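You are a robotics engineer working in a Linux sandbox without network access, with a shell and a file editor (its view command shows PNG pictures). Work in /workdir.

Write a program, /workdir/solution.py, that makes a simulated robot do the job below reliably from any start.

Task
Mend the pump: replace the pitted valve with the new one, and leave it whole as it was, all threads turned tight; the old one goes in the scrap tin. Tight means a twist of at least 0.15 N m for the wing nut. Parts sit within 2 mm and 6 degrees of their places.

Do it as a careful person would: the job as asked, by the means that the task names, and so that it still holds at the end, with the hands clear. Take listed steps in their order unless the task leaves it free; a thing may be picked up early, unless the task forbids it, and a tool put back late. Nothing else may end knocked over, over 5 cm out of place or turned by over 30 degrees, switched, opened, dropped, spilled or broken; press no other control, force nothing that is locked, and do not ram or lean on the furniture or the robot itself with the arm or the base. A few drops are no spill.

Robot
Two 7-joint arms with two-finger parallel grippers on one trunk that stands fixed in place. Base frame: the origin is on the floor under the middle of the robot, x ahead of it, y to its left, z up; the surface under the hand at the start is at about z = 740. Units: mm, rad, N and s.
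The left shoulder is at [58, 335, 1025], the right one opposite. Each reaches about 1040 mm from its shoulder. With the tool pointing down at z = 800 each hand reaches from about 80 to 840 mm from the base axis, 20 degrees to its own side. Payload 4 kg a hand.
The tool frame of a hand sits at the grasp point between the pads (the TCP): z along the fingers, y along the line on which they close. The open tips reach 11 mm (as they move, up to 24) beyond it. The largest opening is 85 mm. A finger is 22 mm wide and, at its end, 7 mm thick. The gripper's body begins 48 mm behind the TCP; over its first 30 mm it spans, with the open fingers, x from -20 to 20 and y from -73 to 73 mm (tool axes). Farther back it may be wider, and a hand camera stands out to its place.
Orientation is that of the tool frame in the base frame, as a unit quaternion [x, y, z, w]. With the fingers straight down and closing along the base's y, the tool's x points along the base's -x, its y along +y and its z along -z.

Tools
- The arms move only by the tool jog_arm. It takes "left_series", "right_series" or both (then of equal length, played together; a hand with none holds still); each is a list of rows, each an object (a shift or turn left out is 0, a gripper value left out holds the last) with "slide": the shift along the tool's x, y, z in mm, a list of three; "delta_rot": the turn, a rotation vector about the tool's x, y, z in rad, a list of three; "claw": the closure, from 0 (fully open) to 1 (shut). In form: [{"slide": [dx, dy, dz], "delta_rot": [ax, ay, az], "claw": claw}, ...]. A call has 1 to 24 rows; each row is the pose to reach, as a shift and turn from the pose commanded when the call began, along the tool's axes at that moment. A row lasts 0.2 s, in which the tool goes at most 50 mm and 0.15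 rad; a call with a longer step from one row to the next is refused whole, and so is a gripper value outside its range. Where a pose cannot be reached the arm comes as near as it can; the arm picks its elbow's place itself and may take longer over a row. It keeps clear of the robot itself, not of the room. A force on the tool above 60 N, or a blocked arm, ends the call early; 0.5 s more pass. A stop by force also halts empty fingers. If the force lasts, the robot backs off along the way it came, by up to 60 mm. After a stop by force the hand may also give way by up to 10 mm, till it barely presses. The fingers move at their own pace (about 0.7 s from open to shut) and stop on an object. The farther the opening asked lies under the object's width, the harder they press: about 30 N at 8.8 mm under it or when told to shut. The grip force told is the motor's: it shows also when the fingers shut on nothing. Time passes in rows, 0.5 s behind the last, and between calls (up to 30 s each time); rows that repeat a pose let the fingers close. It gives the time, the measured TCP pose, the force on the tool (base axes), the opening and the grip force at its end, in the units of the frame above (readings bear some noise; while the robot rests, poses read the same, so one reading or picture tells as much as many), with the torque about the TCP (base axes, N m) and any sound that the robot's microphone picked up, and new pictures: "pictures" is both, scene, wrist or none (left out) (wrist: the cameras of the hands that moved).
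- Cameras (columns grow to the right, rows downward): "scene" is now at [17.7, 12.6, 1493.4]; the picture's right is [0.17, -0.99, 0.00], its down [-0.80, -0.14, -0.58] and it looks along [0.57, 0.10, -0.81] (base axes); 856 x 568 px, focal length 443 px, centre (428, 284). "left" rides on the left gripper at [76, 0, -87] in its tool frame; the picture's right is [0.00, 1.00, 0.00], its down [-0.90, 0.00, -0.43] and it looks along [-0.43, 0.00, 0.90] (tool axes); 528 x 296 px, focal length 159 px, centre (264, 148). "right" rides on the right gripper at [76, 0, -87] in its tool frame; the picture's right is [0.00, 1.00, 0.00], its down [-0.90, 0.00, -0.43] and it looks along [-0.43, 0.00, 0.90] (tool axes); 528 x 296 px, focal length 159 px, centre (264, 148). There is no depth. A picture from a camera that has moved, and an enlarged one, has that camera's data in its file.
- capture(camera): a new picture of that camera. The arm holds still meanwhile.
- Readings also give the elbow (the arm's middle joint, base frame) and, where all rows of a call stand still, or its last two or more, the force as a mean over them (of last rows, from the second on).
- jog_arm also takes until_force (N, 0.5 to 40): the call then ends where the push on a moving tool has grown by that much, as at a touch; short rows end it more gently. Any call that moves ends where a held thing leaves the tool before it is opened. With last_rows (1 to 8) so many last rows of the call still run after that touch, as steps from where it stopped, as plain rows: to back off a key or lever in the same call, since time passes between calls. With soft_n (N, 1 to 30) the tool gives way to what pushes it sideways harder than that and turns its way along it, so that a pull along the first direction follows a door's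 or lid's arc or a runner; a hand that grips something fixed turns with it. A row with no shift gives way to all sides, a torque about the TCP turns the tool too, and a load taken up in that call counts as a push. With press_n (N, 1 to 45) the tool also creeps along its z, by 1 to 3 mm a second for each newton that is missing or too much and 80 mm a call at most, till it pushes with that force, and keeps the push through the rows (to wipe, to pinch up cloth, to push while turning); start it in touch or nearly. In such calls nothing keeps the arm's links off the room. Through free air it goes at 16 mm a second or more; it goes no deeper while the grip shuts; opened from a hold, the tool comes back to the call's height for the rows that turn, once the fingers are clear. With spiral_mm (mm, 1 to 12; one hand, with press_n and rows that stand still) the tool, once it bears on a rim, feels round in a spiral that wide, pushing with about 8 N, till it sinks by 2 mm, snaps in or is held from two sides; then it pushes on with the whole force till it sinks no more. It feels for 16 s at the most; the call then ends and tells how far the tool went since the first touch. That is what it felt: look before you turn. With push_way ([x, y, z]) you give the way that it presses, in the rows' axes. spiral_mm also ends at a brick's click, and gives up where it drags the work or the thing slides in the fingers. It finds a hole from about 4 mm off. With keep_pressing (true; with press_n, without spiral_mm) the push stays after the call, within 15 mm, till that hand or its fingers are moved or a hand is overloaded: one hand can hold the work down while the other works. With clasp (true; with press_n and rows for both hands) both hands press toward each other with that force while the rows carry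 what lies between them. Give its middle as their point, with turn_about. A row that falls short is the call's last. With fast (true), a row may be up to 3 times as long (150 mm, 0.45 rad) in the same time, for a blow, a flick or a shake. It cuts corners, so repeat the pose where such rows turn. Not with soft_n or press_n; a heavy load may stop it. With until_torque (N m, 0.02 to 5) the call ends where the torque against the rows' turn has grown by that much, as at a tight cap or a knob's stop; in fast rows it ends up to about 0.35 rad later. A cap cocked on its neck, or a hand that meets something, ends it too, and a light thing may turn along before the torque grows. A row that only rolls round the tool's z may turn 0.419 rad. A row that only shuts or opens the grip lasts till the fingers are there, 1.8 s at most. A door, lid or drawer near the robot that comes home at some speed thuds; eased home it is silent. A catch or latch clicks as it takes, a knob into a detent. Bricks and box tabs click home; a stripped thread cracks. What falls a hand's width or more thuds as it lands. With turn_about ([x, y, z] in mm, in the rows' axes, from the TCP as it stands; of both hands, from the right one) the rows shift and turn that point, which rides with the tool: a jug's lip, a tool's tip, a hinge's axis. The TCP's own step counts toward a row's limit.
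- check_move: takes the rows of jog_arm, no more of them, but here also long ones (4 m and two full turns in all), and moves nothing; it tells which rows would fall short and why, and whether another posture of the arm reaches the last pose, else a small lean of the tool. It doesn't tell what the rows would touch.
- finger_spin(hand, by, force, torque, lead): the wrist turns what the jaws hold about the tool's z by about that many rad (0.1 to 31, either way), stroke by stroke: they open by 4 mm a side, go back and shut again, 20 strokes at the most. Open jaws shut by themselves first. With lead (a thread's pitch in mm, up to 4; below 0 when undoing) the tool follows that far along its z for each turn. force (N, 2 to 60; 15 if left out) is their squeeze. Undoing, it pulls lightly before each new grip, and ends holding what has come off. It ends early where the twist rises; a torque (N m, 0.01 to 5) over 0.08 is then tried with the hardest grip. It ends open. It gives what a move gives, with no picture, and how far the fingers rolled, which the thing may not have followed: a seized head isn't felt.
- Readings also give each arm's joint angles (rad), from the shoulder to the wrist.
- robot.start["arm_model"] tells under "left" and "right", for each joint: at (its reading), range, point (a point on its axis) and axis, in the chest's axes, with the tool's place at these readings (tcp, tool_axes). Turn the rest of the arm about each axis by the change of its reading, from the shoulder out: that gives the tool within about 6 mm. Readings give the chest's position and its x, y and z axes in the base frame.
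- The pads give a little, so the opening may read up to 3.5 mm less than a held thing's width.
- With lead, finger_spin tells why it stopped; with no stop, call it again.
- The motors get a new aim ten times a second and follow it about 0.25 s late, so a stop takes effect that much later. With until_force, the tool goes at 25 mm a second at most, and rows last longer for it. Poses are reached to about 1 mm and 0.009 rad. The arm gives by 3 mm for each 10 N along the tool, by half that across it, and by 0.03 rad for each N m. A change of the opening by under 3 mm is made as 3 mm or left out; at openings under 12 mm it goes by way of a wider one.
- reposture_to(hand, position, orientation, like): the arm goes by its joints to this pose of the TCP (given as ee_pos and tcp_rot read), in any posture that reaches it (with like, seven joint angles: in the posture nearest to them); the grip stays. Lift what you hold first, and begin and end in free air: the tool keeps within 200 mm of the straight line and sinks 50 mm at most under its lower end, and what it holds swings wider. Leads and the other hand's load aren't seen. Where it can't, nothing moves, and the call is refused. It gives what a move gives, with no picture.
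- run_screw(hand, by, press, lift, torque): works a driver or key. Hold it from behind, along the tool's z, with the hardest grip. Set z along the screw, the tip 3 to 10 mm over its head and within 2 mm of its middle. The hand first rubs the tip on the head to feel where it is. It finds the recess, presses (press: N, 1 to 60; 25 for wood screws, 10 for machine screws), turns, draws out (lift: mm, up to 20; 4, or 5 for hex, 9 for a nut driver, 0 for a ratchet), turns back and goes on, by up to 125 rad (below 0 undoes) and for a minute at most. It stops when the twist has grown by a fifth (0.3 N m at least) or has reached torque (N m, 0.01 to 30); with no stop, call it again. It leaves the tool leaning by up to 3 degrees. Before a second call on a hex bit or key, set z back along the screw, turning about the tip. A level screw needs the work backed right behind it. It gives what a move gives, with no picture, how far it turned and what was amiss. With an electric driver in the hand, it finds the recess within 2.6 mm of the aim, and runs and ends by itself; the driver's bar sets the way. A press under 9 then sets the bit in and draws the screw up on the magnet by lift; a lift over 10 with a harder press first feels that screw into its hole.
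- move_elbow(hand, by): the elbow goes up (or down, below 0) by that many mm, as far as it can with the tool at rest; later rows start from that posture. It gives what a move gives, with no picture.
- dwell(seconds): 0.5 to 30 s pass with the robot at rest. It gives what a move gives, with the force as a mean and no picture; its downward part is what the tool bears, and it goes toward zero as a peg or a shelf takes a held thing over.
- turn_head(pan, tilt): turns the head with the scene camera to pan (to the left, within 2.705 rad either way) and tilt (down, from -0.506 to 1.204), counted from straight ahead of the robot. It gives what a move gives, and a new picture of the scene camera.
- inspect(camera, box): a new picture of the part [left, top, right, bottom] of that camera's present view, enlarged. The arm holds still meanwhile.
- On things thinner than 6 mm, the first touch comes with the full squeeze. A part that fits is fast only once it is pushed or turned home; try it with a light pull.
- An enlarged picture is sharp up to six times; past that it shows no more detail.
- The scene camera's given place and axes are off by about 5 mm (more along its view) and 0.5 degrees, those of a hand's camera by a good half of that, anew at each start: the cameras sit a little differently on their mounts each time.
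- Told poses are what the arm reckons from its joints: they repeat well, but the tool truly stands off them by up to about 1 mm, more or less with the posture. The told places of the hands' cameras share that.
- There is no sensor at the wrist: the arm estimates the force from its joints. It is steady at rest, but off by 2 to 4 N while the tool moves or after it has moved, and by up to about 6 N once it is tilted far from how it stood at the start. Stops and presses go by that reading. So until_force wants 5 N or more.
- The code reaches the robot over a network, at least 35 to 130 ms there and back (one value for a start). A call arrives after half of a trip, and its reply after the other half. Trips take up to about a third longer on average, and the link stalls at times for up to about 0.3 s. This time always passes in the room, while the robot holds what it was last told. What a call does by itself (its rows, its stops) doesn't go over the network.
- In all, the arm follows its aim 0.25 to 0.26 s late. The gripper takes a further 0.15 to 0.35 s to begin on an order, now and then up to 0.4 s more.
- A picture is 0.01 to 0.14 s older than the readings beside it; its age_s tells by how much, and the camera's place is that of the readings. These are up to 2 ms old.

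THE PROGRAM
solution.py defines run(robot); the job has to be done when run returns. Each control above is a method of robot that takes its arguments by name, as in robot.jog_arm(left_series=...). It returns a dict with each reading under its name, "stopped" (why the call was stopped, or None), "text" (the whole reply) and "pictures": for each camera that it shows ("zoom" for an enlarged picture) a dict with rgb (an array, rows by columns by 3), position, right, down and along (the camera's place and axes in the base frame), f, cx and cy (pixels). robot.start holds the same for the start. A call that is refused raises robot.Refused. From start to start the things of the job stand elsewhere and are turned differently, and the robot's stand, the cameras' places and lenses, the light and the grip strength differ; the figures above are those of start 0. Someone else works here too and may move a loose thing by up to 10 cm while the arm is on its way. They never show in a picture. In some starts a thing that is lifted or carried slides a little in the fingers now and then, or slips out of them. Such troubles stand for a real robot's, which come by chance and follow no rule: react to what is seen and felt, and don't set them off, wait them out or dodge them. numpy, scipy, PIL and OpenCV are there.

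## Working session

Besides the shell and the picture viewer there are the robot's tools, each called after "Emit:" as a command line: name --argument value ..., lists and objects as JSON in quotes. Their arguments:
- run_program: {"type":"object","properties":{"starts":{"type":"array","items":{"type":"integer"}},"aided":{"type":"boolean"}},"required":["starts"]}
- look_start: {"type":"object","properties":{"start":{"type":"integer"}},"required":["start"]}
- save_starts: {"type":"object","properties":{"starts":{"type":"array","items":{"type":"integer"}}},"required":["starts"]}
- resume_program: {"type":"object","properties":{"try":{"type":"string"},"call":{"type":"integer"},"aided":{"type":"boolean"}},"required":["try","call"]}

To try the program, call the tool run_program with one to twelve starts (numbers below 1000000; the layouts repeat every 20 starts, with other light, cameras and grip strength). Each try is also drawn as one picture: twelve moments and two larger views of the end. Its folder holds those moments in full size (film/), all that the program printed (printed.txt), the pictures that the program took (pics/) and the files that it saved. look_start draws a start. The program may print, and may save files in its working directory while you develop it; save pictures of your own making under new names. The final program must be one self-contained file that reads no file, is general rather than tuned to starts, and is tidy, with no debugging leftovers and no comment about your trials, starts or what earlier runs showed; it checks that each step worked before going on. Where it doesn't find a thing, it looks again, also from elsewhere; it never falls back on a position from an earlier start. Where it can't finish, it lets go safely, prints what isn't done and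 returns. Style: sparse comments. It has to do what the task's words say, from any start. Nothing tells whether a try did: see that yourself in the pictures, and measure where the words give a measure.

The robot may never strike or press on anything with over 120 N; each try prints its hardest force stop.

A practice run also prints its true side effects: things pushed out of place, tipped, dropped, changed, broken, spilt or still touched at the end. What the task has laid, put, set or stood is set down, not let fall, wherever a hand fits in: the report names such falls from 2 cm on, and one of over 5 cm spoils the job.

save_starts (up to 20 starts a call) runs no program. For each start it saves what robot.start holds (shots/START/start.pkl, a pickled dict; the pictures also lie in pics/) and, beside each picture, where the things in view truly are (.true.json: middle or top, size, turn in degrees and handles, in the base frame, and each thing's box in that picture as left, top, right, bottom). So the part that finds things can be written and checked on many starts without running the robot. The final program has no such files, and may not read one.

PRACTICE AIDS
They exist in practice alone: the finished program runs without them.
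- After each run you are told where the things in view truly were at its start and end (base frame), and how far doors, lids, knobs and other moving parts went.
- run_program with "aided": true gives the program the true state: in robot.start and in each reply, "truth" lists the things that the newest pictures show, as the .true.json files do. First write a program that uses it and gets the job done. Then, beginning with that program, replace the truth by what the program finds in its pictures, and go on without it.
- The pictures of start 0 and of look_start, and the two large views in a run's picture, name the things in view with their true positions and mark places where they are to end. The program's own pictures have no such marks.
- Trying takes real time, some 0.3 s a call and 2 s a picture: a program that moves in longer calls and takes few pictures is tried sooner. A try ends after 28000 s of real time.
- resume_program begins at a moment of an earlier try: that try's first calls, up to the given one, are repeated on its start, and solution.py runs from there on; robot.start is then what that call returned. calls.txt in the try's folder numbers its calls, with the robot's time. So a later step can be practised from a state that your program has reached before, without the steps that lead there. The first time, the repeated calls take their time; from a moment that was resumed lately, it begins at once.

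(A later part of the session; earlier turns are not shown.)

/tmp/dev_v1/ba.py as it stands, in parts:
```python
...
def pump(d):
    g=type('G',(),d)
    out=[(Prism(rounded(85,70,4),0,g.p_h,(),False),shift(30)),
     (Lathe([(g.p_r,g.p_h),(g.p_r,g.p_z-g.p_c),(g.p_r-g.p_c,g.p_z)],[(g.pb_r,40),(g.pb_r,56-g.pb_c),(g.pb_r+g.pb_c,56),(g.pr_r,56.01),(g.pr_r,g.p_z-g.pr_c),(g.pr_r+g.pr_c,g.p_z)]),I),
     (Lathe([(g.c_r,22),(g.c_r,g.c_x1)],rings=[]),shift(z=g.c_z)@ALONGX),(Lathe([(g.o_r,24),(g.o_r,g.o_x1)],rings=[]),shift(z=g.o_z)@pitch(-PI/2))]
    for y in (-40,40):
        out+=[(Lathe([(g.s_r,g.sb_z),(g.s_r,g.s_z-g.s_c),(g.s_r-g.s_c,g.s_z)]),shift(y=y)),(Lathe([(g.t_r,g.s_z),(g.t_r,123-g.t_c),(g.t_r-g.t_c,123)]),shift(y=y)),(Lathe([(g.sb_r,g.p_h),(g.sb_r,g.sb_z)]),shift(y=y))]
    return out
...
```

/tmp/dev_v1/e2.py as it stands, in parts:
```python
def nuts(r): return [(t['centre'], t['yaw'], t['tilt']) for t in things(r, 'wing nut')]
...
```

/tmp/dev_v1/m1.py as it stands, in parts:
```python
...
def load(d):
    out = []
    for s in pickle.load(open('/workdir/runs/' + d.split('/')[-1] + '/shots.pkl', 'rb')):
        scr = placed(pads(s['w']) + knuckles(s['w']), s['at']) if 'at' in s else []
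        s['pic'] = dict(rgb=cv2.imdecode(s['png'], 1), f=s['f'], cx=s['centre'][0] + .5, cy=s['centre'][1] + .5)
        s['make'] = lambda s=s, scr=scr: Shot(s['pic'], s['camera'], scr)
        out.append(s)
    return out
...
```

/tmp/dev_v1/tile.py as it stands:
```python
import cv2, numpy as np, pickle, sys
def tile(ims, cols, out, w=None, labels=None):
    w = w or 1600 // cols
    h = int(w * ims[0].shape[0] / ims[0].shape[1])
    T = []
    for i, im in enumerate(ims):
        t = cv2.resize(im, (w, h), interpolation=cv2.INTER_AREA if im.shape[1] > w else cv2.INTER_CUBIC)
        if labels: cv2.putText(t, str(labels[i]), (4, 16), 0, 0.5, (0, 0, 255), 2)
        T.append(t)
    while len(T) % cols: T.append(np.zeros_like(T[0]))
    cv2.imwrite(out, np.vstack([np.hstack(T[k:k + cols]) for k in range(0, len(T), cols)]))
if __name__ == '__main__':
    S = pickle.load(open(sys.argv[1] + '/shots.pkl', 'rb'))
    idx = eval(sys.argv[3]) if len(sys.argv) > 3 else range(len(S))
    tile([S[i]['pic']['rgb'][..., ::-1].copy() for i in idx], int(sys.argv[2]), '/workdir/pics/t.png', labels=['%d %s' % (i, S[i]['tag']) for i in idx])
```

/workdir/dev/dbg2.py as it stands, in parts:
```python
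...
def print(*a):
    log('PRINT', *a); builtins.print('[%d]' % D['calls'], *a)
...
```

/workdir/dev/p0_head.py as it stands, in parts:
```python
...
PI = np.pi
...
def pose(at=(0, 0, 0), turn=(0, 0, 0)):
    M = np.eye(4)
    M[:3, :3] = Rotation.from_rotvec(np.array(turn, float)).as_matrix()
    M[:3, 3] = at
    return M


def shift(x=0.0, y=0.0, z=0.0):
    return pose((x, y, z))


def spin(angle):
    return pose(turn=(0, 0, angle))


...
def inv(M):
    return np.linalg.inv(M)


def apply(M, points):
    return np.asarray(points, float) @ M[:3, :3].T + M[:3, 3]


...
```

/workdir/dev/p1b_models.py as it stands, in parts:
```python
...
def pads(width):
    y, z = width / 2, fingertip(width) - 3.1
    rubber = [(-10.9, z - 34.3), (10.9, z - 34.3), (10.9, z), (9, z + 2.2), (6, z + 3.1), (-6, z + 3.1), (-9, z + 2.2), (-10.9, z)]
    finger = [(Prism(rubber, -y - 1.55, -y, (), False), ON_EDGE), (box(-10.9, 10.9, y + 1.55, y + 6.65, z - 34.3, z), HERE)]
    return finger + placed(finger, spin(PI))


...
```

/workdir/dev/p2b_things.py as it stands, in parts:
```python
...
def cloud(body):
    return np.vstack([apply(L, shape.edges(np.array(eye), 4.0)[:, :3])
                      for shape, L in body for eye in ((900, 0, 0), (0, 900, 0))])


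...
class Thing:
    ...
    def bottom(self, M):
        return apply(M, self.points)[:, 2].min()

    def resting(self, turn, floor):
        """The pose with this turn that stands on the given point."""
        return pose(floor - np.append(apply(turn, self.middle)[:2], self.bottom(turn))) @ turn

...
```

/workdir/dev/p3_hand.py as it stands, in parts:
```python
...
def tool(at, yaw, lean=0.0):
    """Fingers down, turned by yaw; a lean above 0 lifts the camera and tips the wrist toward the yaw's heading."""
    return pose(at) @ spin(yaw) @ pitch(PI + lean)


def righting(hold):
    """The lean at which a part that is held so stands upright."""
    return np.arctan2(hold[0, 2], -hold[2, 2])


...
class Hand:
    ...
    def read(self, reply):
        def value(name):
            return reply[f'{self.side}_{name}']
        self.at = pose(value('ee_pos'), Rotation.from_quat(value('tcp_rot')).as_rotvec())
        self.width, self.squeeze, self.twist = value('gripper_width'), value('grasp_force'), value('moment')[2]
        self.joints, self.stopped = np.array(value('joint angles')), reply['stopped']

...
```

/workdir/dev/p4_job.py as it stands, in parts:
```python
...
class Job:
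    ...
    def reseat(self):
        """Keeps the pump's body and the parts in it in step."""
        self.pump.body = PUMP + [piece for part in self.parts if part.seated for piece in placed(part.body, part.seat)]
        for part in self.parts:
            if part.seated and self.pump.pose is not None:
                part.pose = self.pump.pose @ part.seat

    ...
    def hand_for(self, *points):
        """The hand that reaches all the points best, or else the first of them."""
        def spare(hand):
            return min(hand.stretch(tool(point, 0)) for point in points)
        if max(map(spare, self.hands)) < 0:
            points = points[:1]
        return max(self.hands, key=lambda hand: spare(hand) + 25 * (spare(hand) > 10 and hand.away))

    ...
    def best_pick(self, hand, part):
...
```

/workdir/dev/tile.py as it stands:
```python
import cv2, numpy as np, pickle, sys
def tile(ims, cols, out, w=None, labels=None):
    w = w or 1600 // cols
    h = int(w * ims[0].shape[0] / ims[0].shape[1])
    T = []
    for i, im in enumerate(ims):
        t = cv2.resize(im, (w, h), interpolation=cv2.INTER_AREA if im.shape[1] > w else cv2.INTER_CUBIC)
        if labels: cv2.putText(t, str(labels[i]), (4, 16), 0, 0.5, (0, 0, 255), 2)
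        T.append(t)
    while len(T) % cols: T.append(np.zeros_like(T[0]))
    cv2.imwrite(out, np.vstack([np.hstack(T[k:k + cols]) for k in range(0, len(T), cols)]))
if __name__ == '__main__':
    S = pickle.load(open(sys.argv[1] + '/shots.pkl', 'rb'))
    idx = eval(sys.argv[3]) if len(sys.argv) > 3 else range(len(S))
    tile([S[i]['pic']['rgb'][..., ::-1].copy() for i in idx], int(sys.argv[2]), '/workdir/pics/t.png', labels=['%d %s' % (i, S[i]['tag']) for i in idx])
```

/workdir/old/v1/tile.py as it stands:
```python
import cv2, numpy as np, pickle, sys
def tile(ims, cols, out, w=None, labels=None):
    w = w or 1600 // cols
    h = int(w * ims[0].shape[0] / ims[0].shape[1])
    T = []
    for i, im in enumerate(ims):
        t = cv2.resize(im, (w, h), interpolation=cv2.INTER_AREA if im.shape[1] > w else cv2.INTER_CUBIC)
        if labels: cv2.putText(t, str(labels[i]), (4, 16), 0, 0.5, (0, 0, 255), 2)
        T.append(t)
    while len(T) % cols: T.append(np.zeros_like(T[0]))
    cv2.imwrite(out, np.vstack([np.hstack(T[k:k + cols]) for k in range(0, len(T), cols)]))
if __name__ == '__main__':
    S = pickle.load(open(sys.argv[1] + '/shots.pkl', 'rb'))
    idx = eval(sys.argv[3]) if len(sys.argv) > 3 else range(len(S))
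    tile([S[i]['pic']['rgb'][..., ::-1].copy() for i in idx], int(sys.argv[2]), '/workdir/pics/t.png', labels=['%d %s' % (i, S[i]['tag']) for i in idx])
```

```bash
                    if not free and self.snug(hand, nut):
                        return True
            nut.undone -= THREAD * (start - hand.yaw)
            at[2] = max(at[2] - THREAD * (start - hand.yaw), (self.pump.pose @ nut.seat)[2, 3] + nut.grasp.tcp)
            self.regrip(hand, nut, -1, at)
        return False

    def screw_on(self, nut):
        hand = self.visit(self.pump) if nut.threaded else self.start_thread(nut)
        self.grip_nut(hand, nut, -1)
        tight = self.run_down(hand, nut)
        hand.grip(NUT_OPENING)
        self.rise(hand)
        self.see_nut(hand, nut)
        if nut.undone > 2.5:
            nut.threaded = False
            raise Trouble(f'the {nut.name} has not gone down to the bar')
        if not tight:
            raise Trouble(f'the {nut.name} does not get tight')

    # ------------------------------------------------------------ the whole

    def recover(self):
        for hand in self.hands:
            if not hand.part and hand.squeeze > 5:
                hand.grip(min(hand.width + PLAY, 85))
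            if hand.away and hand.place[2] < self.floor + TRAVEL - 20:
                self.lift(hand)

    def attempt(self, step, *parts):
        for _ in range(5):
            try:
                if self.troubled:
                    self.recover()
                step(*parts)
                self.troubled = False
                return True
            except (Trouble, self.robot.Refused) as trouble:
                print(f'Trouble: {trouble}.')
                self.troubled = True
        return False

    def empty_hands(self):
        hand = self.holder
        if hand:
            hand.square = False
            self.put_on_board(hand, [hand])

    def lower_anywhere(self):
        hand = self.holder
        if hand:
            hand.feel(np.append(hand.place[:2], self.floor))
            self.let_go(hand)

    def work(self):
        steps = [('find the pump and its parts', self.survey), ('stand the new valve up', self.make_ready, self.new)]
        steps += [(f'take the {part.name} off', self.lay_aside, part) for part in self.nuts + [self.bar, self.vessel]]
        steps += [('put the pitted valve in the scrap tin', self.scrap, self.old)]
        steps += [(f'fit the {part.name}', self.put_in, part) for part in (self.new, self.vessel, self.bar)]
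        steps += [(f'tighten the {nut.name}', self.screw_on, nut) for nut in self.nuts]
        while steps and self.attempt(*steps[0][1:]):
            steps.pop(0)
        if self.holder and not self.attempt(self.empty_hands):
            self.attempt(self.lower_anywhere)
        left = [step[0] for step in steps] + ([] if self.attempt(self.withdraw) else ['take the hands away'])
        print('Not done: ' + '; '.join(left) + '.' if left else 'The pump is mended.')


def run(robot):
    Job(robot).work()
EOF
sed -i 's/^from collections import namedtuple/from collections import namedtuple\nfrom itertools import product/' p0_head.py
python3 - <<'EOF'
s = open('/workdir/dev/dbg2.py').read()
s = s.replace("traced(Job, 'survey see scan visit take close_on free_spot set_down release lay_aside bring scrap line_up put_in grip_nut comes_off unscrew start_thread snug screw_on recover stand_up put_on_board inspect_pump')",
 "traced(Job, 'survey see find changes follow_up visit take best_pick close_on free_spot set_down let_go lay_aside bring scrap line_up put_in see_nut grip_nut comes_off unscrew start_thread snug screw_on recover put_on_board')")
s = s.replace("    SHOTS[-1]['fits'].append((self.part.name, s, M))\n    return r\n", "    SHOTS[-1]['fits'].append((self.part.name, s, M))\n    return r\n")
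s = s.replace("""        return r
    setattr(Thing, name, g)""", """        return r
    setattr(Thing, name, g)""")
s += '''
_see_nut = Job.see_nut
def see_nut(self, hand, nut):
    _see_nut(self, hand, nut); log('* nut undone %.2f' % nut.undone, true_near(nut, nut.pose)); SHOTS[-1]['fits'].append((nut.name, 0, nut.pose))
Job.see_nut = see_nut
'''
open('/workdir/dev/dbg2.py','w').write(s)
EOF
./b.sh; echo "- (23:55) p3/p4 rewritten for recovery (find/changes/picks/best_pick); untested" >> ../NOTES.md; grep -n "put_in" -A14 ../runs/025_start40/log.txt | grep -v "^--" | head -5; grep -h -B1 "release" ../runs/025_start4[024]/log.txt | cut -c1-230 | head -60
```

```text
1594 ../solution.py
290: 182  393.2  put_in new valve
291- 182  393.2   bring new valve pump 185
292- 182  393.2    take new valve [616.2  48.9 940.6]
293- 182  393.2     visit new valve [616.2  48.9 940.6]
294- 183  396.4      . r 3 [626.5 -88.8 940. ] y-0.00 w 25.6 F [-1.8, 0.1, -0.2] M -0.18 q 0.3 0.8 -0.3 0.9 0.2 1.4 2.6 e1308 
  65  170.3     . l 12 [515.5  21.2 781.7] y-4.71 w 15.6 F [1.1, 2.0, 1.2] M -0.1 q 0.5 0.9 -0.2 1.4 0.2 0.8 0.8 e1298 stopped in row 12 (left hand): the force on the tool changed by as much as was asked; the commanded pose now li
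  65  170.3     release left
--
 120  313.4     . l 12 [514.9  94.1 782.7] y-4.71 w 16.0 F [1.0, 2.0, 2.9] M 0.15 q 0.4 0.8 -0.1 1.6 0.1 0.8 1.0 e1321 stopped in row 12 (left hand): the force on the tool changed by as much as was asked; the commanded pose now li
 120  313.4     release left
--
 139  335.4     . l 13 [571.3 186.1 783.4] y1.57 w 22.0 F [-0.1, 2.8, 0.3] M 0.06 q 0.2 0.8 -0.1 1.5 0.1 0.8 1.2 e1311 stopped in row 13 (left hand): the force on the tool changed by as much as was asked; the commanded pose now li
 139  335.4     release left
--
 158  359.8     . l 13 [679.  156.7 792. ] y1.57 w 36.0 F [-0.6, 0.9, 0.4] M 0.01 q 0.2 1.0 -0.1 1.0 0.1 1.1 1.2 e1239 stopped in row 13 (left hand): the force on the tool changed by as much as was asked; the commanded pose now li
 158  359.8     release left
--
 179  391.0    . r 13 [626.8 -88.7 804.6] y-0.00 w 12.0 F [-0.1, -1.8, 2.0] M -0.13 q 0.3 1.0 -0.2 1.1 0.2 1.1 2.6 e1266 stopped in row 13 (right hand): the force on the tool changed by as much as was asked; the commanded pose now
 179  391.0    release right
--
 199  420.1   . l 11 [615.6  50.3 844.1] y-4.71 w 12.0 F [-1.3, 1.3, 5.4] M 0.13 q 0.4 0.9 -0.2 1.1 0.2 1.2 1.0 e1276 
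 199  420.1   release left
--
 219  450.2   . l 11 [615.3  48.9 847.8] y-4.71 w 35.6 F [0.7, 0.6, 1.0] M 0.08 q 0.4 0.9 -0.2 1.1 0.2 1.2 1.0 e1278 stopped in row 11 (left hand): the force on the tool changed by as much as was asked; the commanded pose now lies
 219  450.2   release left
--
 239  478.2   . l 11 [615.5  49.7 886.7] y-4.71 w 22.0 F [0.3, 1.6, 1.6] M -0.11 q 0.4 0.9 -0.2 1.0 0.2 1.3 1.0 e1290 stopped in row 11 (left hand): the force on the tool changed by as much as was asked; the commanded pose now lie
 239  478.2   release left
--
 266  522.6     -> False
 266  522.6    release left
--
 334  681.4     -> False
 334  681.4    release left
--
  64  164.1     . l 13 [365.5  28.9 782.2] y1.57 w 15.7 F [-0.3, -2.1, 1.3] M 0.0 q 0.7 0.7 -0.1 1.9 0.1 0.6 0.7 e1355 stopped in row 13 (left hand): the force on the tool changed by as much as was asked; the commanded pose now li
  64  164.1     release left
--
 119  300.0     . l 12 [365.8 -39.7 782. ] y-4.71 w 15.9 F [0.2, -0.9, 1.3] M -0.01 q 0.8 0.7 -0.2 1.7 0.2 0.7 0.5 e1334 stopped in row 12 (left hand): the force on the tool changed by as much as was asked; the commanded pose now 
 119  300.0     release left
--
 138  320.5     . l 13 [ 438.2 -142.3  781.2] y1.57 w 21.9 F [-2.3, -2.0, 0.8] M 0.14 q 0.8 1.0 -0.2 1.2 0.2 1.0 0.6 e1264 stopped in row 13 (left hand): the force on the tool changed by as much as was asked; the commanded pose no
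 138  320.5     release left
--
 157  340.5     . l 13 [507.  107.  791.4] y1.57 w 35.9 F [-1.4, -3.9, 1.9] M 0.12 q 0.4 0.8 -0.2 1.6 0.2 0.8 1.0 e1329 stopped in row 13 (left hand): the force on the tool changed by as much as was asked; the commanded pose now l
 157  340.5     release left
--
 178  369.3    . r 12 [ 528.8 -175.8  805.1] y0.00 w 11.9 F [0.3, -0.3, 2.4] M 0.23 q 0.1 0.7 -0.3 1.7 0.3 0.8 2.6 e1333 stopped in row 11 (right hand): the force on the tool changed by as much as was asked; the commanded pose now
 178  369.3    release right
--
 199  401.0   . l 11 [466.   -2.1 843.4] y1.57 w 11.9 F [-0.2, 0.6, 1.2] M 0.16 q 0.5 0.7 -0.2 1.5 0.2 0.9 0.7 e1339 stopped in row 11 (left hand): the force on the tool changed by as much as was asked; the commanded pose now lies
 199  401.0   release left
--
 219  429.3   . l 11 [466.4  -1.  847.7] y-4.71 w 35.9 F [-0.1, -2.8, 2.4] M 0.08 q 0.5 0.7 -0.3 1.5 0.2 0.9 0.7 e1340 stopped in row 11 (left hand): the force on the tool changed by as much as was asked; the commanded pose now li
 219  429.3   release left
--
 242  470.9   . r 11 [465.8  -2.4 886.1] y-1.56 w 21.9 F [-0.5, -0.8, 1.7] M 0.14 q 0.6 0.7 -0.2 1.5 0.1 1.0 0.8 e1359 stopped in row 11 (right hand): the force on the tool changed by as much as was asked; the commanded pose now l
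 242  470.9   release right
--
 268  507.7     -> False
 268  507.7    release right
--
 336  660.6     -> False
 336  660.6    release right
--
```

```bash
cd /workdir && cat > /tmp/p1.py <<'EOF'
exec(open('/workdir/dev/m1.py').read())
class Rb:
    start = pickle.load(open('/workdir/shots/0/start.pkl','rb'))
    class Refused(Exception): pass
    def check_move(self, **k): return dict(text='ok')
job = Job(Rb())
job.pump.pose = shift(515, 50, 755); job.middle = job.pump.pose[:3,3].copy(); job.reseat()
job.tin.pose = shift(580,-125,755) @ spin(PI/2)
def t(part, rest, head, xy, z=0):
    part.seated = False
    part.pose = part.resting(spin(head) @ part.rests[rest], job.middle + (*xy, z))
    hand = job.hand_for(part.centre + (0,0,150))
    t0 = time.process_time()
    try:
        p = job.best_pick(hand, part)
        T = tool(*p[:3]); h = inv(T) @ part.pose
        lo = apply(T, cloud(pads(p.width)))[:,2].min() - part.bottom(part.pose)
        print('%-14s r%d h%5.2f %-12s %-5s at %s yaw %5.2f lean %5.2f w %4.1f sq %d right %5.2f padlow %.1f cpu %.1f' % (part.name, rest, head, xy, hand.side, p.at - part.centre, p.yaw, p.lean, p.width, p.square, righting(h), lo, time.process_time()-t0))
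    except Trouble as e: print(part.name, rest, head, xy, e)
    part.pose = None
for part in (job.nuts[0], job.bar, job.vessel, job.new):
    for rest in range(len(part.rests)):
        for head in (0, 1.57, 3.14, 0.8):
            for xy, z in (((-90, 30),0), ((100, 160),0), ((266, 100),-13), ((-38, 30), 10), ((50,-45),10)):
                if part is job.bar and z == 10: continue
                if head == 0.8 and rest == 0 and not part.period: continue
                t(part, rest, head, xy, z)
EOF
python3 /tmp/p1.py
```

```text
left wing nut  r0 h 0.00 (-90, 30)    left  at [ 0.    0.   16.51] yaw  0.00 lean  0.00 w 15.9 sq 1 right -0.00 padlow 2.7 cpu 0.1
left wing nut  r0 h 0.00 (100, 160)   left  at [ 0.    0.   16.51] yaw  0.00 lean  0.00 w 15.9 sq 1 right -0.00 padlow 2.7 cpu 0.1
left wing nut  r0 h 0.00 (266, 100)   left  at [-6.34  0.   15.82] yaw  0.00 lean -0.35 w 15.9 sq 1 right -0.35 padlow 1.3 cpu 0.1
left wing nut 0 0 (-38, 30) the fingers cannot get at the left wing nut
left wing nut 0 0 (50, -45) the fingers cannot get at the left wing nut
left wing nut  r0 h 1.57 (-90, 30)    left  at [ 0.    0.   16.51] yaw  1.57 lean  0.00 w 15.9 sq 1 right -0.00 padlow 2.7 cpu 0.1
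left wing nut  r0 h 1.57 (100, 160)   left  at [ 0.    0.   16.51] yaw  1.57 lean  0.00 w 15.9 sq 1 right -0.00 padlow 2.7 cpu 0.1
left wing nut  r0 h 1.57 (266, 100)   left  at [-10.4    0.01  12.47] yaw -0.00 lean -0.79 w 34.0 sq 0 right -0.79 padlow 0.7 cpu 0.5
left wing nut  r0 h 1.57 (-38, 30)    left  at [-4.11 10.36 17.21] yaw  5.10 lean -0.79 w 16.2 sq 0 right -0.79 padlow 4.7 cpu 0.7
left wing nut  r0 h 1.57 (50, -45)    left  at [-0.01 -9.38 15.19] yaw  1.57 lean -0.55 w 15.9 sq 1 right -0.55 padlow 1.3 cpu 0.6
left wing nut  r0 h 3.14 (-90, 30)    left  at [ 0.    0.   16.51] yaw -0.00 lean  0.00 w 15.9 sq 1 right -0.00 padlow 2.7 cpu 0.1
left wing nut  r0 h 3.14 (100, 160)   left  at [ 0.    0.   16.51] yaw -0.00 lean  0.00 w 15.9 sq 1 right -0.00 padlow 2.7 cpu 0.1
left wing nut  r0 h 3.14 (266, 100)   left  at [-6.34  0.01 15.82] yaw -0.00 lean -0.35 w 15.9 sq 1 right -0.35 padlow 1.3 cpu 0.1
left wing nut 0 3.14 (-38, 30) the fingers cannot get at the left wing nut
left wing nut 0 3.14 (50, -45) the fingers cannot get at the left wing nut
left wing nut  r0 h 0.80 (-90, 30)    left  at [ 0.    0.   16.51] yaw  0.80 lean  0.00 w 15.9 sq 1 right -0.00 padlow 2.7 cpu 0.1
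left wing nut  r0 h 0.80 (100, 160)   left  at [ 0.    0.   16.51] yaw  0.80 lean  0.00 w 15.9 sq 1 right -0.00 padlow 2.7 cpu 0.1
left wing nut  r0 h 0.80 (266, 100)   left  at [-4.79 -0.26 15.43] yaw  0.01 lean -0.35 w 26.1 sq 0 right -0.35 padlow 1.3 cpu 0.4
left wing nut 0 0.8 (-38, 30) the fingers cannot get at the left wing nut
left wing nut 0 0.8 (50, -45) the fingers cannot get at the left wing nut
left wing nut  r1 h 0.00 (-90, 30)    left  at [ 6.17  0.   16.63] yaw  0.00 lean  0.00 w 34.0 sq 1 right -2.08 padlow 0.7 cpu 0.1
left wing nut  r1 h 0.00 (100, 160)   left  at [ 6.17  0.   16.63] yaw  0.00 lean  0.00 w 34.0 sq 1 right -2.08 padlow 0.7 cpu 0.1
left wing nut 1 0 (266, 100) the fingers cannot get at the left wing nut
left wing nut 1 0 (-38, 30) the fingers cannot get at the left wing nut
left wing nut 1 0 (50, -45) the fingers cannot get at the left wing nut
left wing nut  r1 h 1.57 (-90, 30)    left  at [-0.   -3.47 17.65] yaw -0.00 lean  0.00 w 17.4 sq 0 right  3.14 padlow 0.7 cpu 0.2
left wing nut  r1 h 1.57 (100, 160)   left  at [ 0.01 17.46 15.64] yaw  4.71 lean -0.79 w 34.0 sq 1 right  1.29 padlow 0.7 cpu 0.1
left wing nut  r1 h 1.57 (266, 100)   left  at [-3.41 -1.72 18.85] yaw -0.00 lean -0.35 w 20.8 sq 0 right  2.79 padlow 1.3 cpu 0.2
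left wing nut 1 1.57 (-38, 30) the fingers cannot get at the left wing nut
left wing nut 1 1.57 (50, -45) the fingers cannot get at the left wing nut
left wing nut  r1 h 3.14 (-90, 30)    left  at [-17.46   0.03  15.64] yaw -0.00 lean -0.79 w 34.0 sq 1 right  1.29 padlow 0.7 cpu 0.1
left wing nut  r1 h 3.14 (100, 160)   left  at [-17.46   0.03  15.64] yaw -0.00 lean -0.79 w 34.0 sq 1 right  1.29 padlow 0.7 cpu 0.1
left wing nut  r1 h 3.14 (266, 100)   left  at [-17.46   0.03  15.64] yaw -0.00 lean -0.79 w 34.0 sq 1 right  1.29 padlow 0.7 cpu 0.4
left wing nut 1 3.14 (-38, 30) the fingers cannot get at the left wing nut
left wing nut 1 3.14 (50, -45) the fingers cannot get at the left wing nut
left wing nut  r1 h 0.80 (-90, 30)    left  at [-0.85  1.96 16.76] yaw  0.41 lean  0.00 w 32.7 sq 0 right -2.11 padlow 0.7 cpu 0.3
left wing nut  r1 h 0.80 (100, 160)   left  at [ 4.3   4.42 16.63] yaw  0.80 lean  0.00 w 34.0 sq 1 right -2.08 padlow 0.7 cpu 0.1
left wing nut  r1 h 0.80 (266, 100)   left  at [-3.28  2.49 18.39] yaw  0.01 lean -0.35 w 29.3 sq 0 right -2.59 padlow 1.3 cpu 0.3
left wing nut 1 0.8 (-38, 30) the fingers cannot get at the left wing nut
left wing nut 1 0.8 (50, -45) the fingers cannot get at the left wing nut
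left wing nut  r2 h 0.00 (-90, 30)    left  at [ 7.05  0.   18.71] yaw  0.00 lean  0.00 w 34.0 sq 1 right -1.57 padlow 4.0 cpu 0.1
left wing nut  r2 h 0.00 (100, 160)   left  at [ 7.05  0.   18.71] yaw  0.00 lean  0.00 w 34.0 sq 1 right -1.57 padlow 4.0 cpu 0.1
left wing nut 2 0 (266, 100) the fingers cannot get at the left wing nut
left wing nut 2 0 (-38, 30) the fingers cannot get at the left wing nut
left wing nut 2 0 (50, -45) the fingers cannot get at the left wing nut
left wing nut  r2 h 1.57 (-90, 30)    left  at [-0.   -2.55 16.48] yaw -0.00 lean  0.00 w 14.8 sq 0 right  0.44 padlow 0.7 cpu 0.3
left wing nut  r2 h 1.57 (100, 160)   left  at [ 0.01 13.47 17.58] yaw  4.71 lean -0.35 w 34.0 sq 1 right  1.22 padlow 2.1 cpu 0.1
left wing nut  r2 h 1.57 (266, 100)   left  at [-4.01 -0.85 17.72] yaw -0.00 lean -0.35 w 18.2 sq 0 right  0.09 padlow 1.3 cpu 0.3
left wing nut 2 1.57 (-38, 30) the fingers cannot get at the left wing nut
left wing nut 2 1.57 (50, -45) the fingers cannot get at the left wing nut
left wing nut  r2 h 3.14 (-90, 30)    left  at [-13.47   0.02  17.58] yaw -0.00 lean -0.35 w 34.0 sq 1 right  1.22 padlow 2.1 cpu 0.1
left wing nut  r2 h 3.14 (100, 160)   left  at [-13.47   0.02  17.58] yaw -0.00 lean -0.35 w 34.0 sq 1 right  1.22 padlow 2.1 cpu 0.1
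left wing nut  r2 h 3.14 (266, 100)   left  at [-13.47   0.02  17.58] yaw -0.00 lean -0.35 w 34.0 sq 1 right  1.22 padlow 2.1 cpu 0.1
left wing nut 2 3.14 (-38, 30) the fingers cannot get at the left wing nut
left wing nut 2 3.14 (50, -45) the fingers cannot get at the left wing nut
left wing nut  r2 h 0.80 (-90, 30)    left  at [-0.95  2.21 15.51] yaw  0.41 lean  0.00 w 33.0 sq 0 right -1.57 padlow 0.7 cpu 0.3
left wing nut  r2 h 0.80 (100, 160)   left  at [ 4.91  5.06 18.71] yaw  0.80 lean  0.00 w 34.0 sq 1 right -1.57 padlow 4.0 cpu 0.1
left wing nut  r2 h 0.80 (266, 100)   left  at [-3.82  2.7  17.09] yaw  0.01 lean -0.35 w 30.3 sq 0 right -1.92 padlow 1.3 cpu 0.3
left wing nut 2 0.8 (-38, 30) the fingers cannot get at the left wing nut
left wing nut 2 0.8 (50, -45) the fingers cannot get at the left wing nut
clamp bar      r0 h 0.00 (-90, 30)    left  at [ 0.    0.   21.33] yaw  0.00 lean  0.00 w 21.9 sq 1 right -0.00 padlow 1.7 cpu 0.1
clamp bar      r0 h 0.00 (100, 160)   left  at [ 0.    0.   21.33] yaw  0.00 lean  0.00 w 21.9 sq 1 right -0.00 padlow 1.7 cpu 0.0
clamp bar      r0 h 0.00 (266, 100)   left  at [-5.29  0.   21.64] yaw  0.00 lean -0.35 w 21.9 sq 1 right -0.35 padlow 1.3 cpu 0.1
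clamp bar      r0 h 1.57 (-90, 30)    left  at [ 0.    0.   21.33] yaw  1.57 lean  0.00 w 21.9 sq 1 right -0.00 padlow 1.7 cpu 0.1
clamp bar      r0 h 1.57 (100, 160)   left  at [ 0.    0.   21.33] yaw  1.57 lean  0.00 w 21.9 sq 1 right -0.00 padlow 1.7 cpu 0.1
clamp bar 0 1.57 (266, 100) the fingers cannot get at the clamp bar
clamp bar      r0 h 3.14 (-90, 30)    left  at [ 0.    0.   21.33] yaw -0.00 lean  0.00 w 21.9 sq 1 right -0.00 padlow 1.7 cpu 0.1
clamp bar      r0 h 3.14 (100, 160)   left  at [ 0.    0.   21.33] yaw -0.00 lean  0.00 w 21.9 sq 1 right -0.00 padlow 1.7 cpu 0.1
clamp bar      r0 h 3.14 (266, 100)   left  at [-5.29  0.01 21.64] yaw -0.00 lean -0.35 w 21.9 sq 1 right -0.35 padlow 1.3 cpu 0.1
clamp bar      r0 h 0.80 (-90, 30)    left  at [ 0.    0.   21.33] yaw  0.80 lean  0.00 w 21.9 sq 1 right -0.00 padlow 1.7 cpu 0.1
clamp bar      r0 h 0.80 (100, 160)   left  at [ 0.    0.   21.33] yaw  0.80 lean  0.00 w 21.9 sq 1 right -0.00 padlow 1.7 cpu 0.1
clamp bar      r0 h 0.80 (266, 100)   left  at [-3.68 -3.79 21.64] yaw  0.80 lean -0.35 w 21.9 sq 1 right -0.35 padlow 1.3 cpu 0.1
air vessel     r0 h 0.00 (-90, 30)    left  at [0.   0.   8.51] yaw  0.00 lean  0.00 w 36.0 sq 1 right -0.00 padlow 13.1 cpu 0.2
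air vessel     r0 h 0.00 (100, 160)   left  at [0.   0.   8.51] yaw  0.00 lean  0.00 w 36.0 sq 1 right -0.00 padlow 13.1 cpu 0.1
air vessel     r0 h 0.00 (266, 100)   left  at [-4.8   0.    7.66] yaw  0.00 lean -0.35 w 36.0 sq 1 right -0.35 padlow 11.5 cpu 0.3
air vessel 0 0 (-38, 30) the fingers cannot get at the air vessel
air vessel 0 0 (50, -45) the fingers cannot get at the air vessel
air vessel     r0 h 1.57 (-90, 30)    left  at [0.   0.   8.51] yaw  0.00 lean  0.00 w 36.0 sq 1 right -0.00 padlow 13.1 cpu 0.2
air vessel     r0 h 1.57 (100, 160)   left  at [0.   0.   8.51] yaw  0.00 lean  0.00 w 36.0 sq 1 right -0.00 padlow 13.1 cpu 0.1
air vessel     r0 h 1.57 (266, 100)   left  at [-4.8   0.    7.66] yaw  0.00 lean -0.35 w 36.0 sq 1 right -0.35 padlow 11.5 cpu 0.3
air vessel 0 1.57 (-38, 30) the fingers cannot get at the air vessel
air vessel 0 1.57 (50, -45) the fingers cannot get at the air vessel
air vessel     r0 h 3.14 (-90, 30)    left  at [0.   0.   8.51] yaw  0.00 lean  0.00 w 36.0 sq 1 right -0.00 padlow 13.1 cpu 0.2
air vessel     r0 h 3.14 (100, 160)   left  at [0.   0.   8.51] yaw  0.00 lean  0.00 w 36.0 sq 1 right -0.00 padlow 13.1 cpu 0.1
air vessel     r0 h 3.14 (266, 100)   left  at [-4.8   0.    7.66] yaw  0.00 lean -0.35 w 36.0 sq 1 right -0.35 padlow 11.5 cpu 0.3
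air vessel 0 3.14 (-38, 30) the fingers cannot get at the air vessel
air vessel 0 3.14 (50, -45) the fingers cannot get at the air vessel
air vessel     r1 h 0.00 (-90, 30)    left  at [-5.48  0.   13.28] yaw  0.00 lean  0.00 w 36.0 sq 1 right -1.66 padlow 8.9 cpu 0.1
air vessel     r1 h 0.00 (100, 160)   left  at [-5.48  0.   13.28] yaw  0.00 lean  0.00 w 36.0 sq 1 right -1.66 padlow 8.9 cpu 0.1
air vessel     r1 h 0.00 (266, 100)   left  at [-9.87  0.   12.51] yaw  0.00 lean -0.35 w 36.0 sq 1 right -2.01 padlow 7.4 cpu 0.1
air vessel 1 0 (-38, 30) the fingers cannot get at the air vessel
air vessel 1 0 (50, -45) the fingers cannot get at the air vessel
air vessel     r1 h 1.57 (-90, 30)    left  at [-0.   -0.51 11.26] yaw -0.00 lean  0.00 w 56.5 sq 0 right  3.14 padlow 10.1 cpu 0.2
air vessel     r1 h 1.57 (100, 160)   left  at [-0.   -1.09 12.51] yaw  4.71 lean -0.35 w 36.0 sq 1 right  1.31 padlow 7.4 cpu 0.1
air vessel     r1 h 1.57 (266, 100)   left  at [-3.86 -0.51 10.58] yaw -0.00 lean -0.35 w 56.5 sq 0 right  2.79 padlow 8.5 cpu 0.2
air vessel 1 1.57 (-38, 30) the fingers cannot get at the air vessel
air vessel     r1 h 1.57 (50, -45)    left  at [ -0.01 -12.17  11.4 ] yaw  1.57 lean -0.55 w 36.0 sq 1 right -2.21 padlow 6.8 cpu 0.6
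air vessel     r1 h 3.14 (-90, 30)    left  at [ 1.09 -0.   12.51] yaw -0.00 lean -0.35 w 36.0 sq 1 right  1.31 padlow 7.4 cpu 0.1
air vessel     r1 h 3.14 (100, 160)   left  at [ 1.09 -0.   12.51] yaw -0.00 lean -0.35 w 36.0 sq 1 right  1.31 padlow 7.4 cpu 0.1
air vessel     r1 h 3.14 (266, 100)   left  at [ 1.09 -0.   12.51] yaw -0.00 lean -0.35 w 36.0 sq 1 right  1.31 padlow 7.4 cpu 0.1
air vessel 1 3.14 (-38, 30) the fingers cannot get at the air vessel
air vessel 1 3.14 (50, -45) the fingers cannot get at the air vessel
air vessel     r1 h 0.80 (-90, 30)    left  at [-6.88 -7.08 12.51] yaw  0.80 lean -0.35 w 36.0 sq 1 right -2.01 padlow 7.4 cpu 0.2
air vessel     r1 h 0.80 (100, 160)   left  at [-3.82 -3.93 13.28] yaw  0.80 lean  0.00 w 36.0 sq 1 right -1.66 padlow 8.9 cpu 0.1
air vessel     r1 h 0.80 (266, 100)   left  at [-3.89 -5.91 10.9 ] yaw  0.01 lean -0.35 w 54.8 sq 0 right -2.04 padlow 8.5 cpu 0.3
air vessel 1 0.8 (-38, 30) the fingers cannot get at the air vessel
air vessel 1 0.8 (50, -45) the fingers cannot get at the air vessel
new valve      r0 h 0.00 (-90, 30)    left  at [ 0.  0. 28.] yaw  1.57 lean  0.00 w 12.0 sq 1 right -0.00 padlow 22.2 cpu 0.1
new valve      r0 h 0.00 (100, 160)   left  at [ 0.  0. 28.] yaw  0.00 lean  0.00 w 12.0 sq 1 right -0.00 padlow 22.2 cpu 0.1
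new valve      r0 h 0.00 (266, 100)   left  at [-6.17  0.   26.91] yaw  0.00 lean -0.35 w 12.0 sq 1 right -0.35 padlow 20.4 cpu 0.3
new valve      r0 h 0.00 (-38, 30)    left  at [-4.36  4.36 26.91] yaw  2.36 lean  0.35 w 12.0 sq 1 right  0.35 padlow 20.4 cpu 0.5
new valve      r0 h 0.00 (50, -45)    left  at [ 0.  0. 28.] yaw  3.14 lean  0.00 w 12.0 sq 1 right -0.00 padlow 22.2 cpu 0.4
new valve      r0 h 1.57 (-90, 30)    left  at [ 0.  0. 28.] yaw  1.57 lean  0.00 w 12.0 sq 1 right -0.00 padlow 22.2 cpu 0.1
new valve      r0 h 1.57 (100, 160)   left  at [ 0.  0. 28.] yaw  0.00 lean  0.00 w 12.0 sq 1 right -0.00 padlow 22.2 cpu 0.1
new valve      r0 h 1.57 (266, 100)   left  at [-6.17  0.   26.91] yaw  0.00 lean -0.35 w 12.0 sq 1 right -0.35 padlow 20.4 cpu 0.3
new valve      r0 h 1.57 (-38, 30)    left  at [-4.36  4.36 26.91] yaw  2.36 lean  0.35 w 12.0 sq 1 right  0.35 padlow 20.4 cpu 0.5
new valve      r0 h 1.57 (50, -45)    left  at [ 0.  0. 28.] yaw  3.14 lean  0.00 w 12.0 sq 1 right -0.00 padlow 22.2 cpu 0.4
new valve      r0 h 3.14 (-90, 30)    left  at [ 0.  0. 28.] yaw  1.57 lean  0.00 w 12.0 sq 1 right -0.00 padlow 22.2 cpu 0.1
new valve      r0 h 3.14 (100, 160)   left  at [ 0.  0. 28.] yaw  0.00 lean  0.00 w 12.0 sq 1 right -0.00 padlow 22.2 cpu 0.1
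new valve      r0 h 3.14 (266, 100)   left  at [-6.17  0.   26.91] yaw  0.00 lean -0.35 w 12.0 sq 1 right -0.35 padlow 20.4 cpu 0.3
new valve      r0 h 3.14 (-38, 30)    left  at [-4.36  4.36 26.91] yaw  2.36 lean  0.35 w 12.0 sq 1 right  0.35 padlow 20.4 cpu 0.5
new valve      r0 h 3.14 (50, -45)    left  at [ 0.  0. 28.] yaw  3.14 lean  0.00 w 12.0 sq 1 right -0.00 padlow 22.2 cpu 0.4
new valve      r1 h 0.00 (-90, 30)    left  at [-2.33  0.   17.25] yaw  0.00 lean  0.00 w 26.0 sq 1 right -1.94 padlow 5.7 cpu 0.1
new valve      r1 h 0.00 (100, 160)   left  at [-2.33  0.   17.25] yaw  0.00 lean  0.00 w 26.0 sq 1 right -1.94 padlow 5.7 cpu 0.1
new valve      r1 h 0.00 (266, 100)   left  at [-7.94  0.   16.26] yaw  0.00 lean -0.35 w 26.0 sq 1 right -2.29 padlow 4.0 cpu 0.1
new valve 1 0 (-38, 30) the fingers cannot get at the new valve
new valve 1 0 (50, -45) the fingers cannot get at the new valve
new valve      r1 h 1.57 (-90, 30)    left  at [-0.   -2.33 17.25] yaw  1.57 lean  0.00 w 26.0 sq 1 right -1.94 padlow 5.7 cpu 0.2
new valve      r1 h 1.57 (100, 160)   left  at [ 0.01  9.23 12.46] yaw  4.71 lean -0.79 w 26.0 sq 1 right  1.15 padlow 2.1 cpu 0.1
new valve      r1 h 1.57 (266, 100)   left  at [-4.91 -0.25 13.45] yaw -0.00 lean -0.35 w 37.7 sq 0 right  2.79 padlow 2.2 cpu 0.3
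new valve 1 1.57 (-38, 30) the fingers cannot get at the new valve
new valve      r1 h 1.57 (50, -45)    left  at [ -0.01 -10.88  14.84] yaw  1.57 lean -0.55 w 26.0 sq 1 right -2.49 padlow 3.2 cpu 0.5
new valve      r1 h 3.14 (-90, 30)    left  at [-9.23  0.01 12.46] yaw -0.00 lean -0.79 w 26.0 sq 1 right  1.15 padlow 2.1 cpu 0.1
new valve      r1 h 3.14 (100, 160)   left  at [-9.23  0.01 12.46] yaw -0.00 lean -0.79 w 26.0 sq 1 right  1.15 padlow 2.1 cpu 0.1
new valve      r1 h 3.14 (266, 100)   left  at [-9.23  0.01 12.46] yaw -0.00 lean -0.79 w 26.0 sq 1 right  1.15 padlow 2.1 cpu 0.1
new valve 1 3.14 (-38, 30) the fingers cannot get at the new valve
new valve 1 3.14 (50, -45) the fingers cannot get at the new valve
new valve      r1 h 0.80 (-90, 30)    left  at [-1.63 -1.67 17.25] yaw  0.80 lean  0.00 w 26.0 sq 1 right -1.94 padlow 5.7 cpu 0.1
new valve      r1 h 0.80 (100, 160)   left  at [-1.63 -1.67 17.25] yaw  0.80 lean  0.00 w 26.0 sq 1 right -1.94 padlow 5.7 cpu 0.1
new valve      r1 h 0.80 (266, 100)   left  at [-5.09 -0.61 13.96] yaw  0.01 lean -0.35 w 32.4 sq 0 right -2.42 padlow 2.2 cpu 0.3
new valve 1 0.8 (-38, 30) the fingers cannot get at the new valve
new valve      r1 h 0.80 (50, -45)    left  at [-0.42 -7.78 12.67] yaw  1.59 lean -0.55 w 32.4 sq 0 right -2.62 padlow 1.5 cpu 0.5
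new valve      r2 h 0.00 (-90, 30)    left  at [-2.32  0.   15.42] yaw  0.00 lean  0.00 w 26.0 sq 1 right -1.19 padlow 5.7 cpu 0.1
new valve      r2 h 0.00 (100, 160)   left  at [-2.32  0.   15.42] yaw  3.14 lean  0.00 w 26.0 sq 1 right  1.19 padlow 5.7 cpu 0.1
new valve      r2 h 0.00 (266, 100)   left  at [-7.93  0.   14.43] yaw  0.00 lean -0.35 w 26.0 sq 1 right -1.54 padlow 4.0 cpu 0.1
new valve 2 0 (-38, 30) the fingers cannot get at the new valve
new valve 2 0 (50, -45) the fingers cannot get at the new valve
new valve      r2 h 1.57 (-90, 30)    left  at [-0.   -2.32 15.42] yaw  4.71 lean  0.00 w 26.0 sq 1 right  1.19 padlow 5.7 cpu 0.1
new valve      r2 h 1.57 (100, 160)   left  at [-0.   -2.32 15.42] yaw  4.71 lean  0.00 w 26.0 sq 1 right  1.19 padlow 5.7 cpu 0.1
new valve      r2 h 1.57 (266, 100)   left  at [-4.91 -0.26 13.45] yaw -0.00 lean -0.35 w 37.6 sq 0 right -0.35 padlow 4.0 cpu 0.3
new valve 2 1.57 (-38, 30) the fingers cannot get at the new valve
new valve      r2 h 1.57 (50, -45)    left  at [ -0.01 -10.87  13.01] yaw  1.57 lean -0.55 w 26.0 sq 1 right -1.74 padlow 3.2 cpu 0.5
new valve      r2 h 3.14 (-90, 30)    left  at [ 2.32 -0.   15.42] yaw -0.00 lean  0.00 w 26.0 sq 1 right  1.19 padlow 5.7 cpu 0.1
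new valve      r2 h 3.14 (100, 160)   left  at [ 2.32 -0.   15.42] yaw -0.00 lean  0.00 w 26.0 sq 1 right  1.19 padlow 5.7 cpu 0.1
new valve      r2 h 3.14 (266, 100)   left  at [-3.29  0.01 14.43] yaw -0.00 lean -0.35 w 26.0 sq 1 right  0.84 padlow 4.0 cpu 0.1
new valve 2 3.14 (-38, 30) the fingers cannot get at the new valve
new valve 2 3.14 (50, -45) the fingers cannot get at the new valve
new valve      r2 h 0.80 (-90, 30)    left  at [-1.61 -1.66 15.42] yaw  3.94 lean  0.00 w 26.0 sq 1 right  1.19 padlow 5.7 cpu 0.1
new valve      r2 h 0.80 (100, 160)   left  at [-1.61 -1.66 15.42] yaw  3.94 lean  0.00 w 26.0 sq 1 right  1.19 padlow 5.7 cpu 0.1
new valve      r2 h 0.80 (266, 100)   left  at [-5.09 -0.62 13.97] yaw  0.01 lean -0.35 w 32.3 sq 0 right -1.40 padlow 4.0 cpu 0.3
new valve 2 0.8 (-38, 30) the fingers cannot get at the new valve
new valve 2 0.8 (50, -45) the fingers cannot get at the new valve
```

```bash
cd /workdir && grep -h "DROP\|TROUBLE" runs/026_*/printed.txt | sed 's/DROP //' | awk '{$1=$1};1' | sort | cut -c1-110
```

```text
TROUBLE air vessel the air vessel is not where it was
TROUBLE air vessel the air vessel is not where it was
TROUBLE air vessel the air vessel is not where it was
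TROUBLE air vessel the air vessel is not where it was
TROUBLE air vessel the air vessel is not where it was
TROUBLE clamp bar the clamp bar slipped out of the fingers
TROUBLE new valve the new valve is not where it was
TROUBLE pitted valve the pitted valve is not where it was
TROUBLE pitted valve the pitted valve is not where it was
TROUBLE pitted valve the pump is not to be found
TROUBLE pitted valve the pump is not to be found
TROUBLE pitted valve the pump is not to be found
TROUBLE pitted valve the pump is not to be found
TROUBLE pitted valve the pump is not to be found
air vessel 0 [ 0.1 -1.2 81.4] (-91.0, 0)
air vessel 0 [-0.5 -1.2 82.9] (-89.0, 0)
air vessel 1 [-124.9 -106.9 17.8] (-61.0, 95)
air vessel 2 [-38.4 -31.9 38.8] (-90.0, 0)
air vessel 2 [-40. 44.7 38.7] (-89.0, 0)
clamp bar 0 [ -0.1 -1.4 108.8] (-90.0, 0)
clamp bar 0 [ -0.7 0.6 108.5] (-90.0, 0)
clamp bar 0 [ 0.2 -0. 108.4] (-90.0, 0)
clamp bar 0 [ 0.2 0.1 108.9] (-90.0, 0)
clamp bar 1 [-107.4 -17.9 4.8] (-43.0, 0)
clamp bar 1 [-111.5 30.8 4.9] (-109.0, 180)
clamp bar 1 [-291.9 22.1 -704.2] (91.0, 0)
clamp bar 2 [-161. -8.3 2.7] (-119.0, 19)
clamp bar 2 [-78.9 27.8 3.4] (-90.0, 0)
left wing nut 0 [ -0.7 40.6 131.5] (123.0, 0)
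left wing nut 0 [ 0.1 39.8 130.4] (53.0, 0)
left wing nut 0 [ 0.1 40.1 131.8] (69.0, 0)
left wing nut 0 [ 0.2 40.1 131.9] (-60.0, 0)
left wing nut 1 [ -5.5 21.8 124.9] (75.0, 1)
left wing nut 1 [-119.1 10.7 10. ] (-93.0, 0)
left wing nut 1 [-12. 81.7 12.7] (87.0, 53)
left wing nut 2 [-47.1 86.6 9.8] (79.0, 0)
left wing nut 2 [-73.8 -41. 9.4] (-56.0, 0)
left wing nut 2 [-94.4 74.1 6.8] (-36.0, 119)
new valve 0 [ 11.3 127.6 17.5] (-12.0, 0)
new valve 0 [ 14.2 170. 11.4] (-154.0, 111)
new valve 0 [-15.9 232.1 17.8] (-179.0, 0)
new valve 0 [-75.1 103.7 18. ] (12.0, 0)
new valve 1 [ 212. -141.3 5.7] (91.0, 0)
new valve 1 [-1.4 2.1 64.8] (50.0, 87)
new valve 1 [-13.8 93.1 11.9] (82.0, 111)
new valve 1 [112.1 181.8 10.4] (35.0, 111)
new valve 2 [ 88.5 -104.2 11.9] (2.0, 111)
pitted valve 0 [ 0.1 -0.9 60.8] (-89.0, 0)
pitted valve 0 [ 6. -5.3 66.7] (-91.0, 33)
pitted valve 1 [-166.4 11.1 -743.2] (-33.0, 111)
right wing nut 0 [ -0.1 -41.4 131.8] (66.0, 0)
right wing nut 0 [ -0.4 -38.9 131.8] (52.0, 0)
right wing nut 0 [ -0.5 -41.2 131.9] (73.0, 0)
right wing nut 0 [ -0.7 -39.4 131.5] (-66.0, 0)
right wing nut 0 [ 0.1 -40.9 131.8] (50.0, 0)
right wing nut 0 [ 0.2 -39.9 131.9] (-57.0, 0)
right wing nut 1 [ -64. -134.3 6.7] (-155.0, 119)
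right wing nut 1 [ 2.1 -283.2 3.4] (146.0, 85)
right wing nut 1 [-23.8 -34. 21.4] (-77.0, 0)
right wing nut 2 [-50.1 47.7 22. ] (170.0, 0)
```

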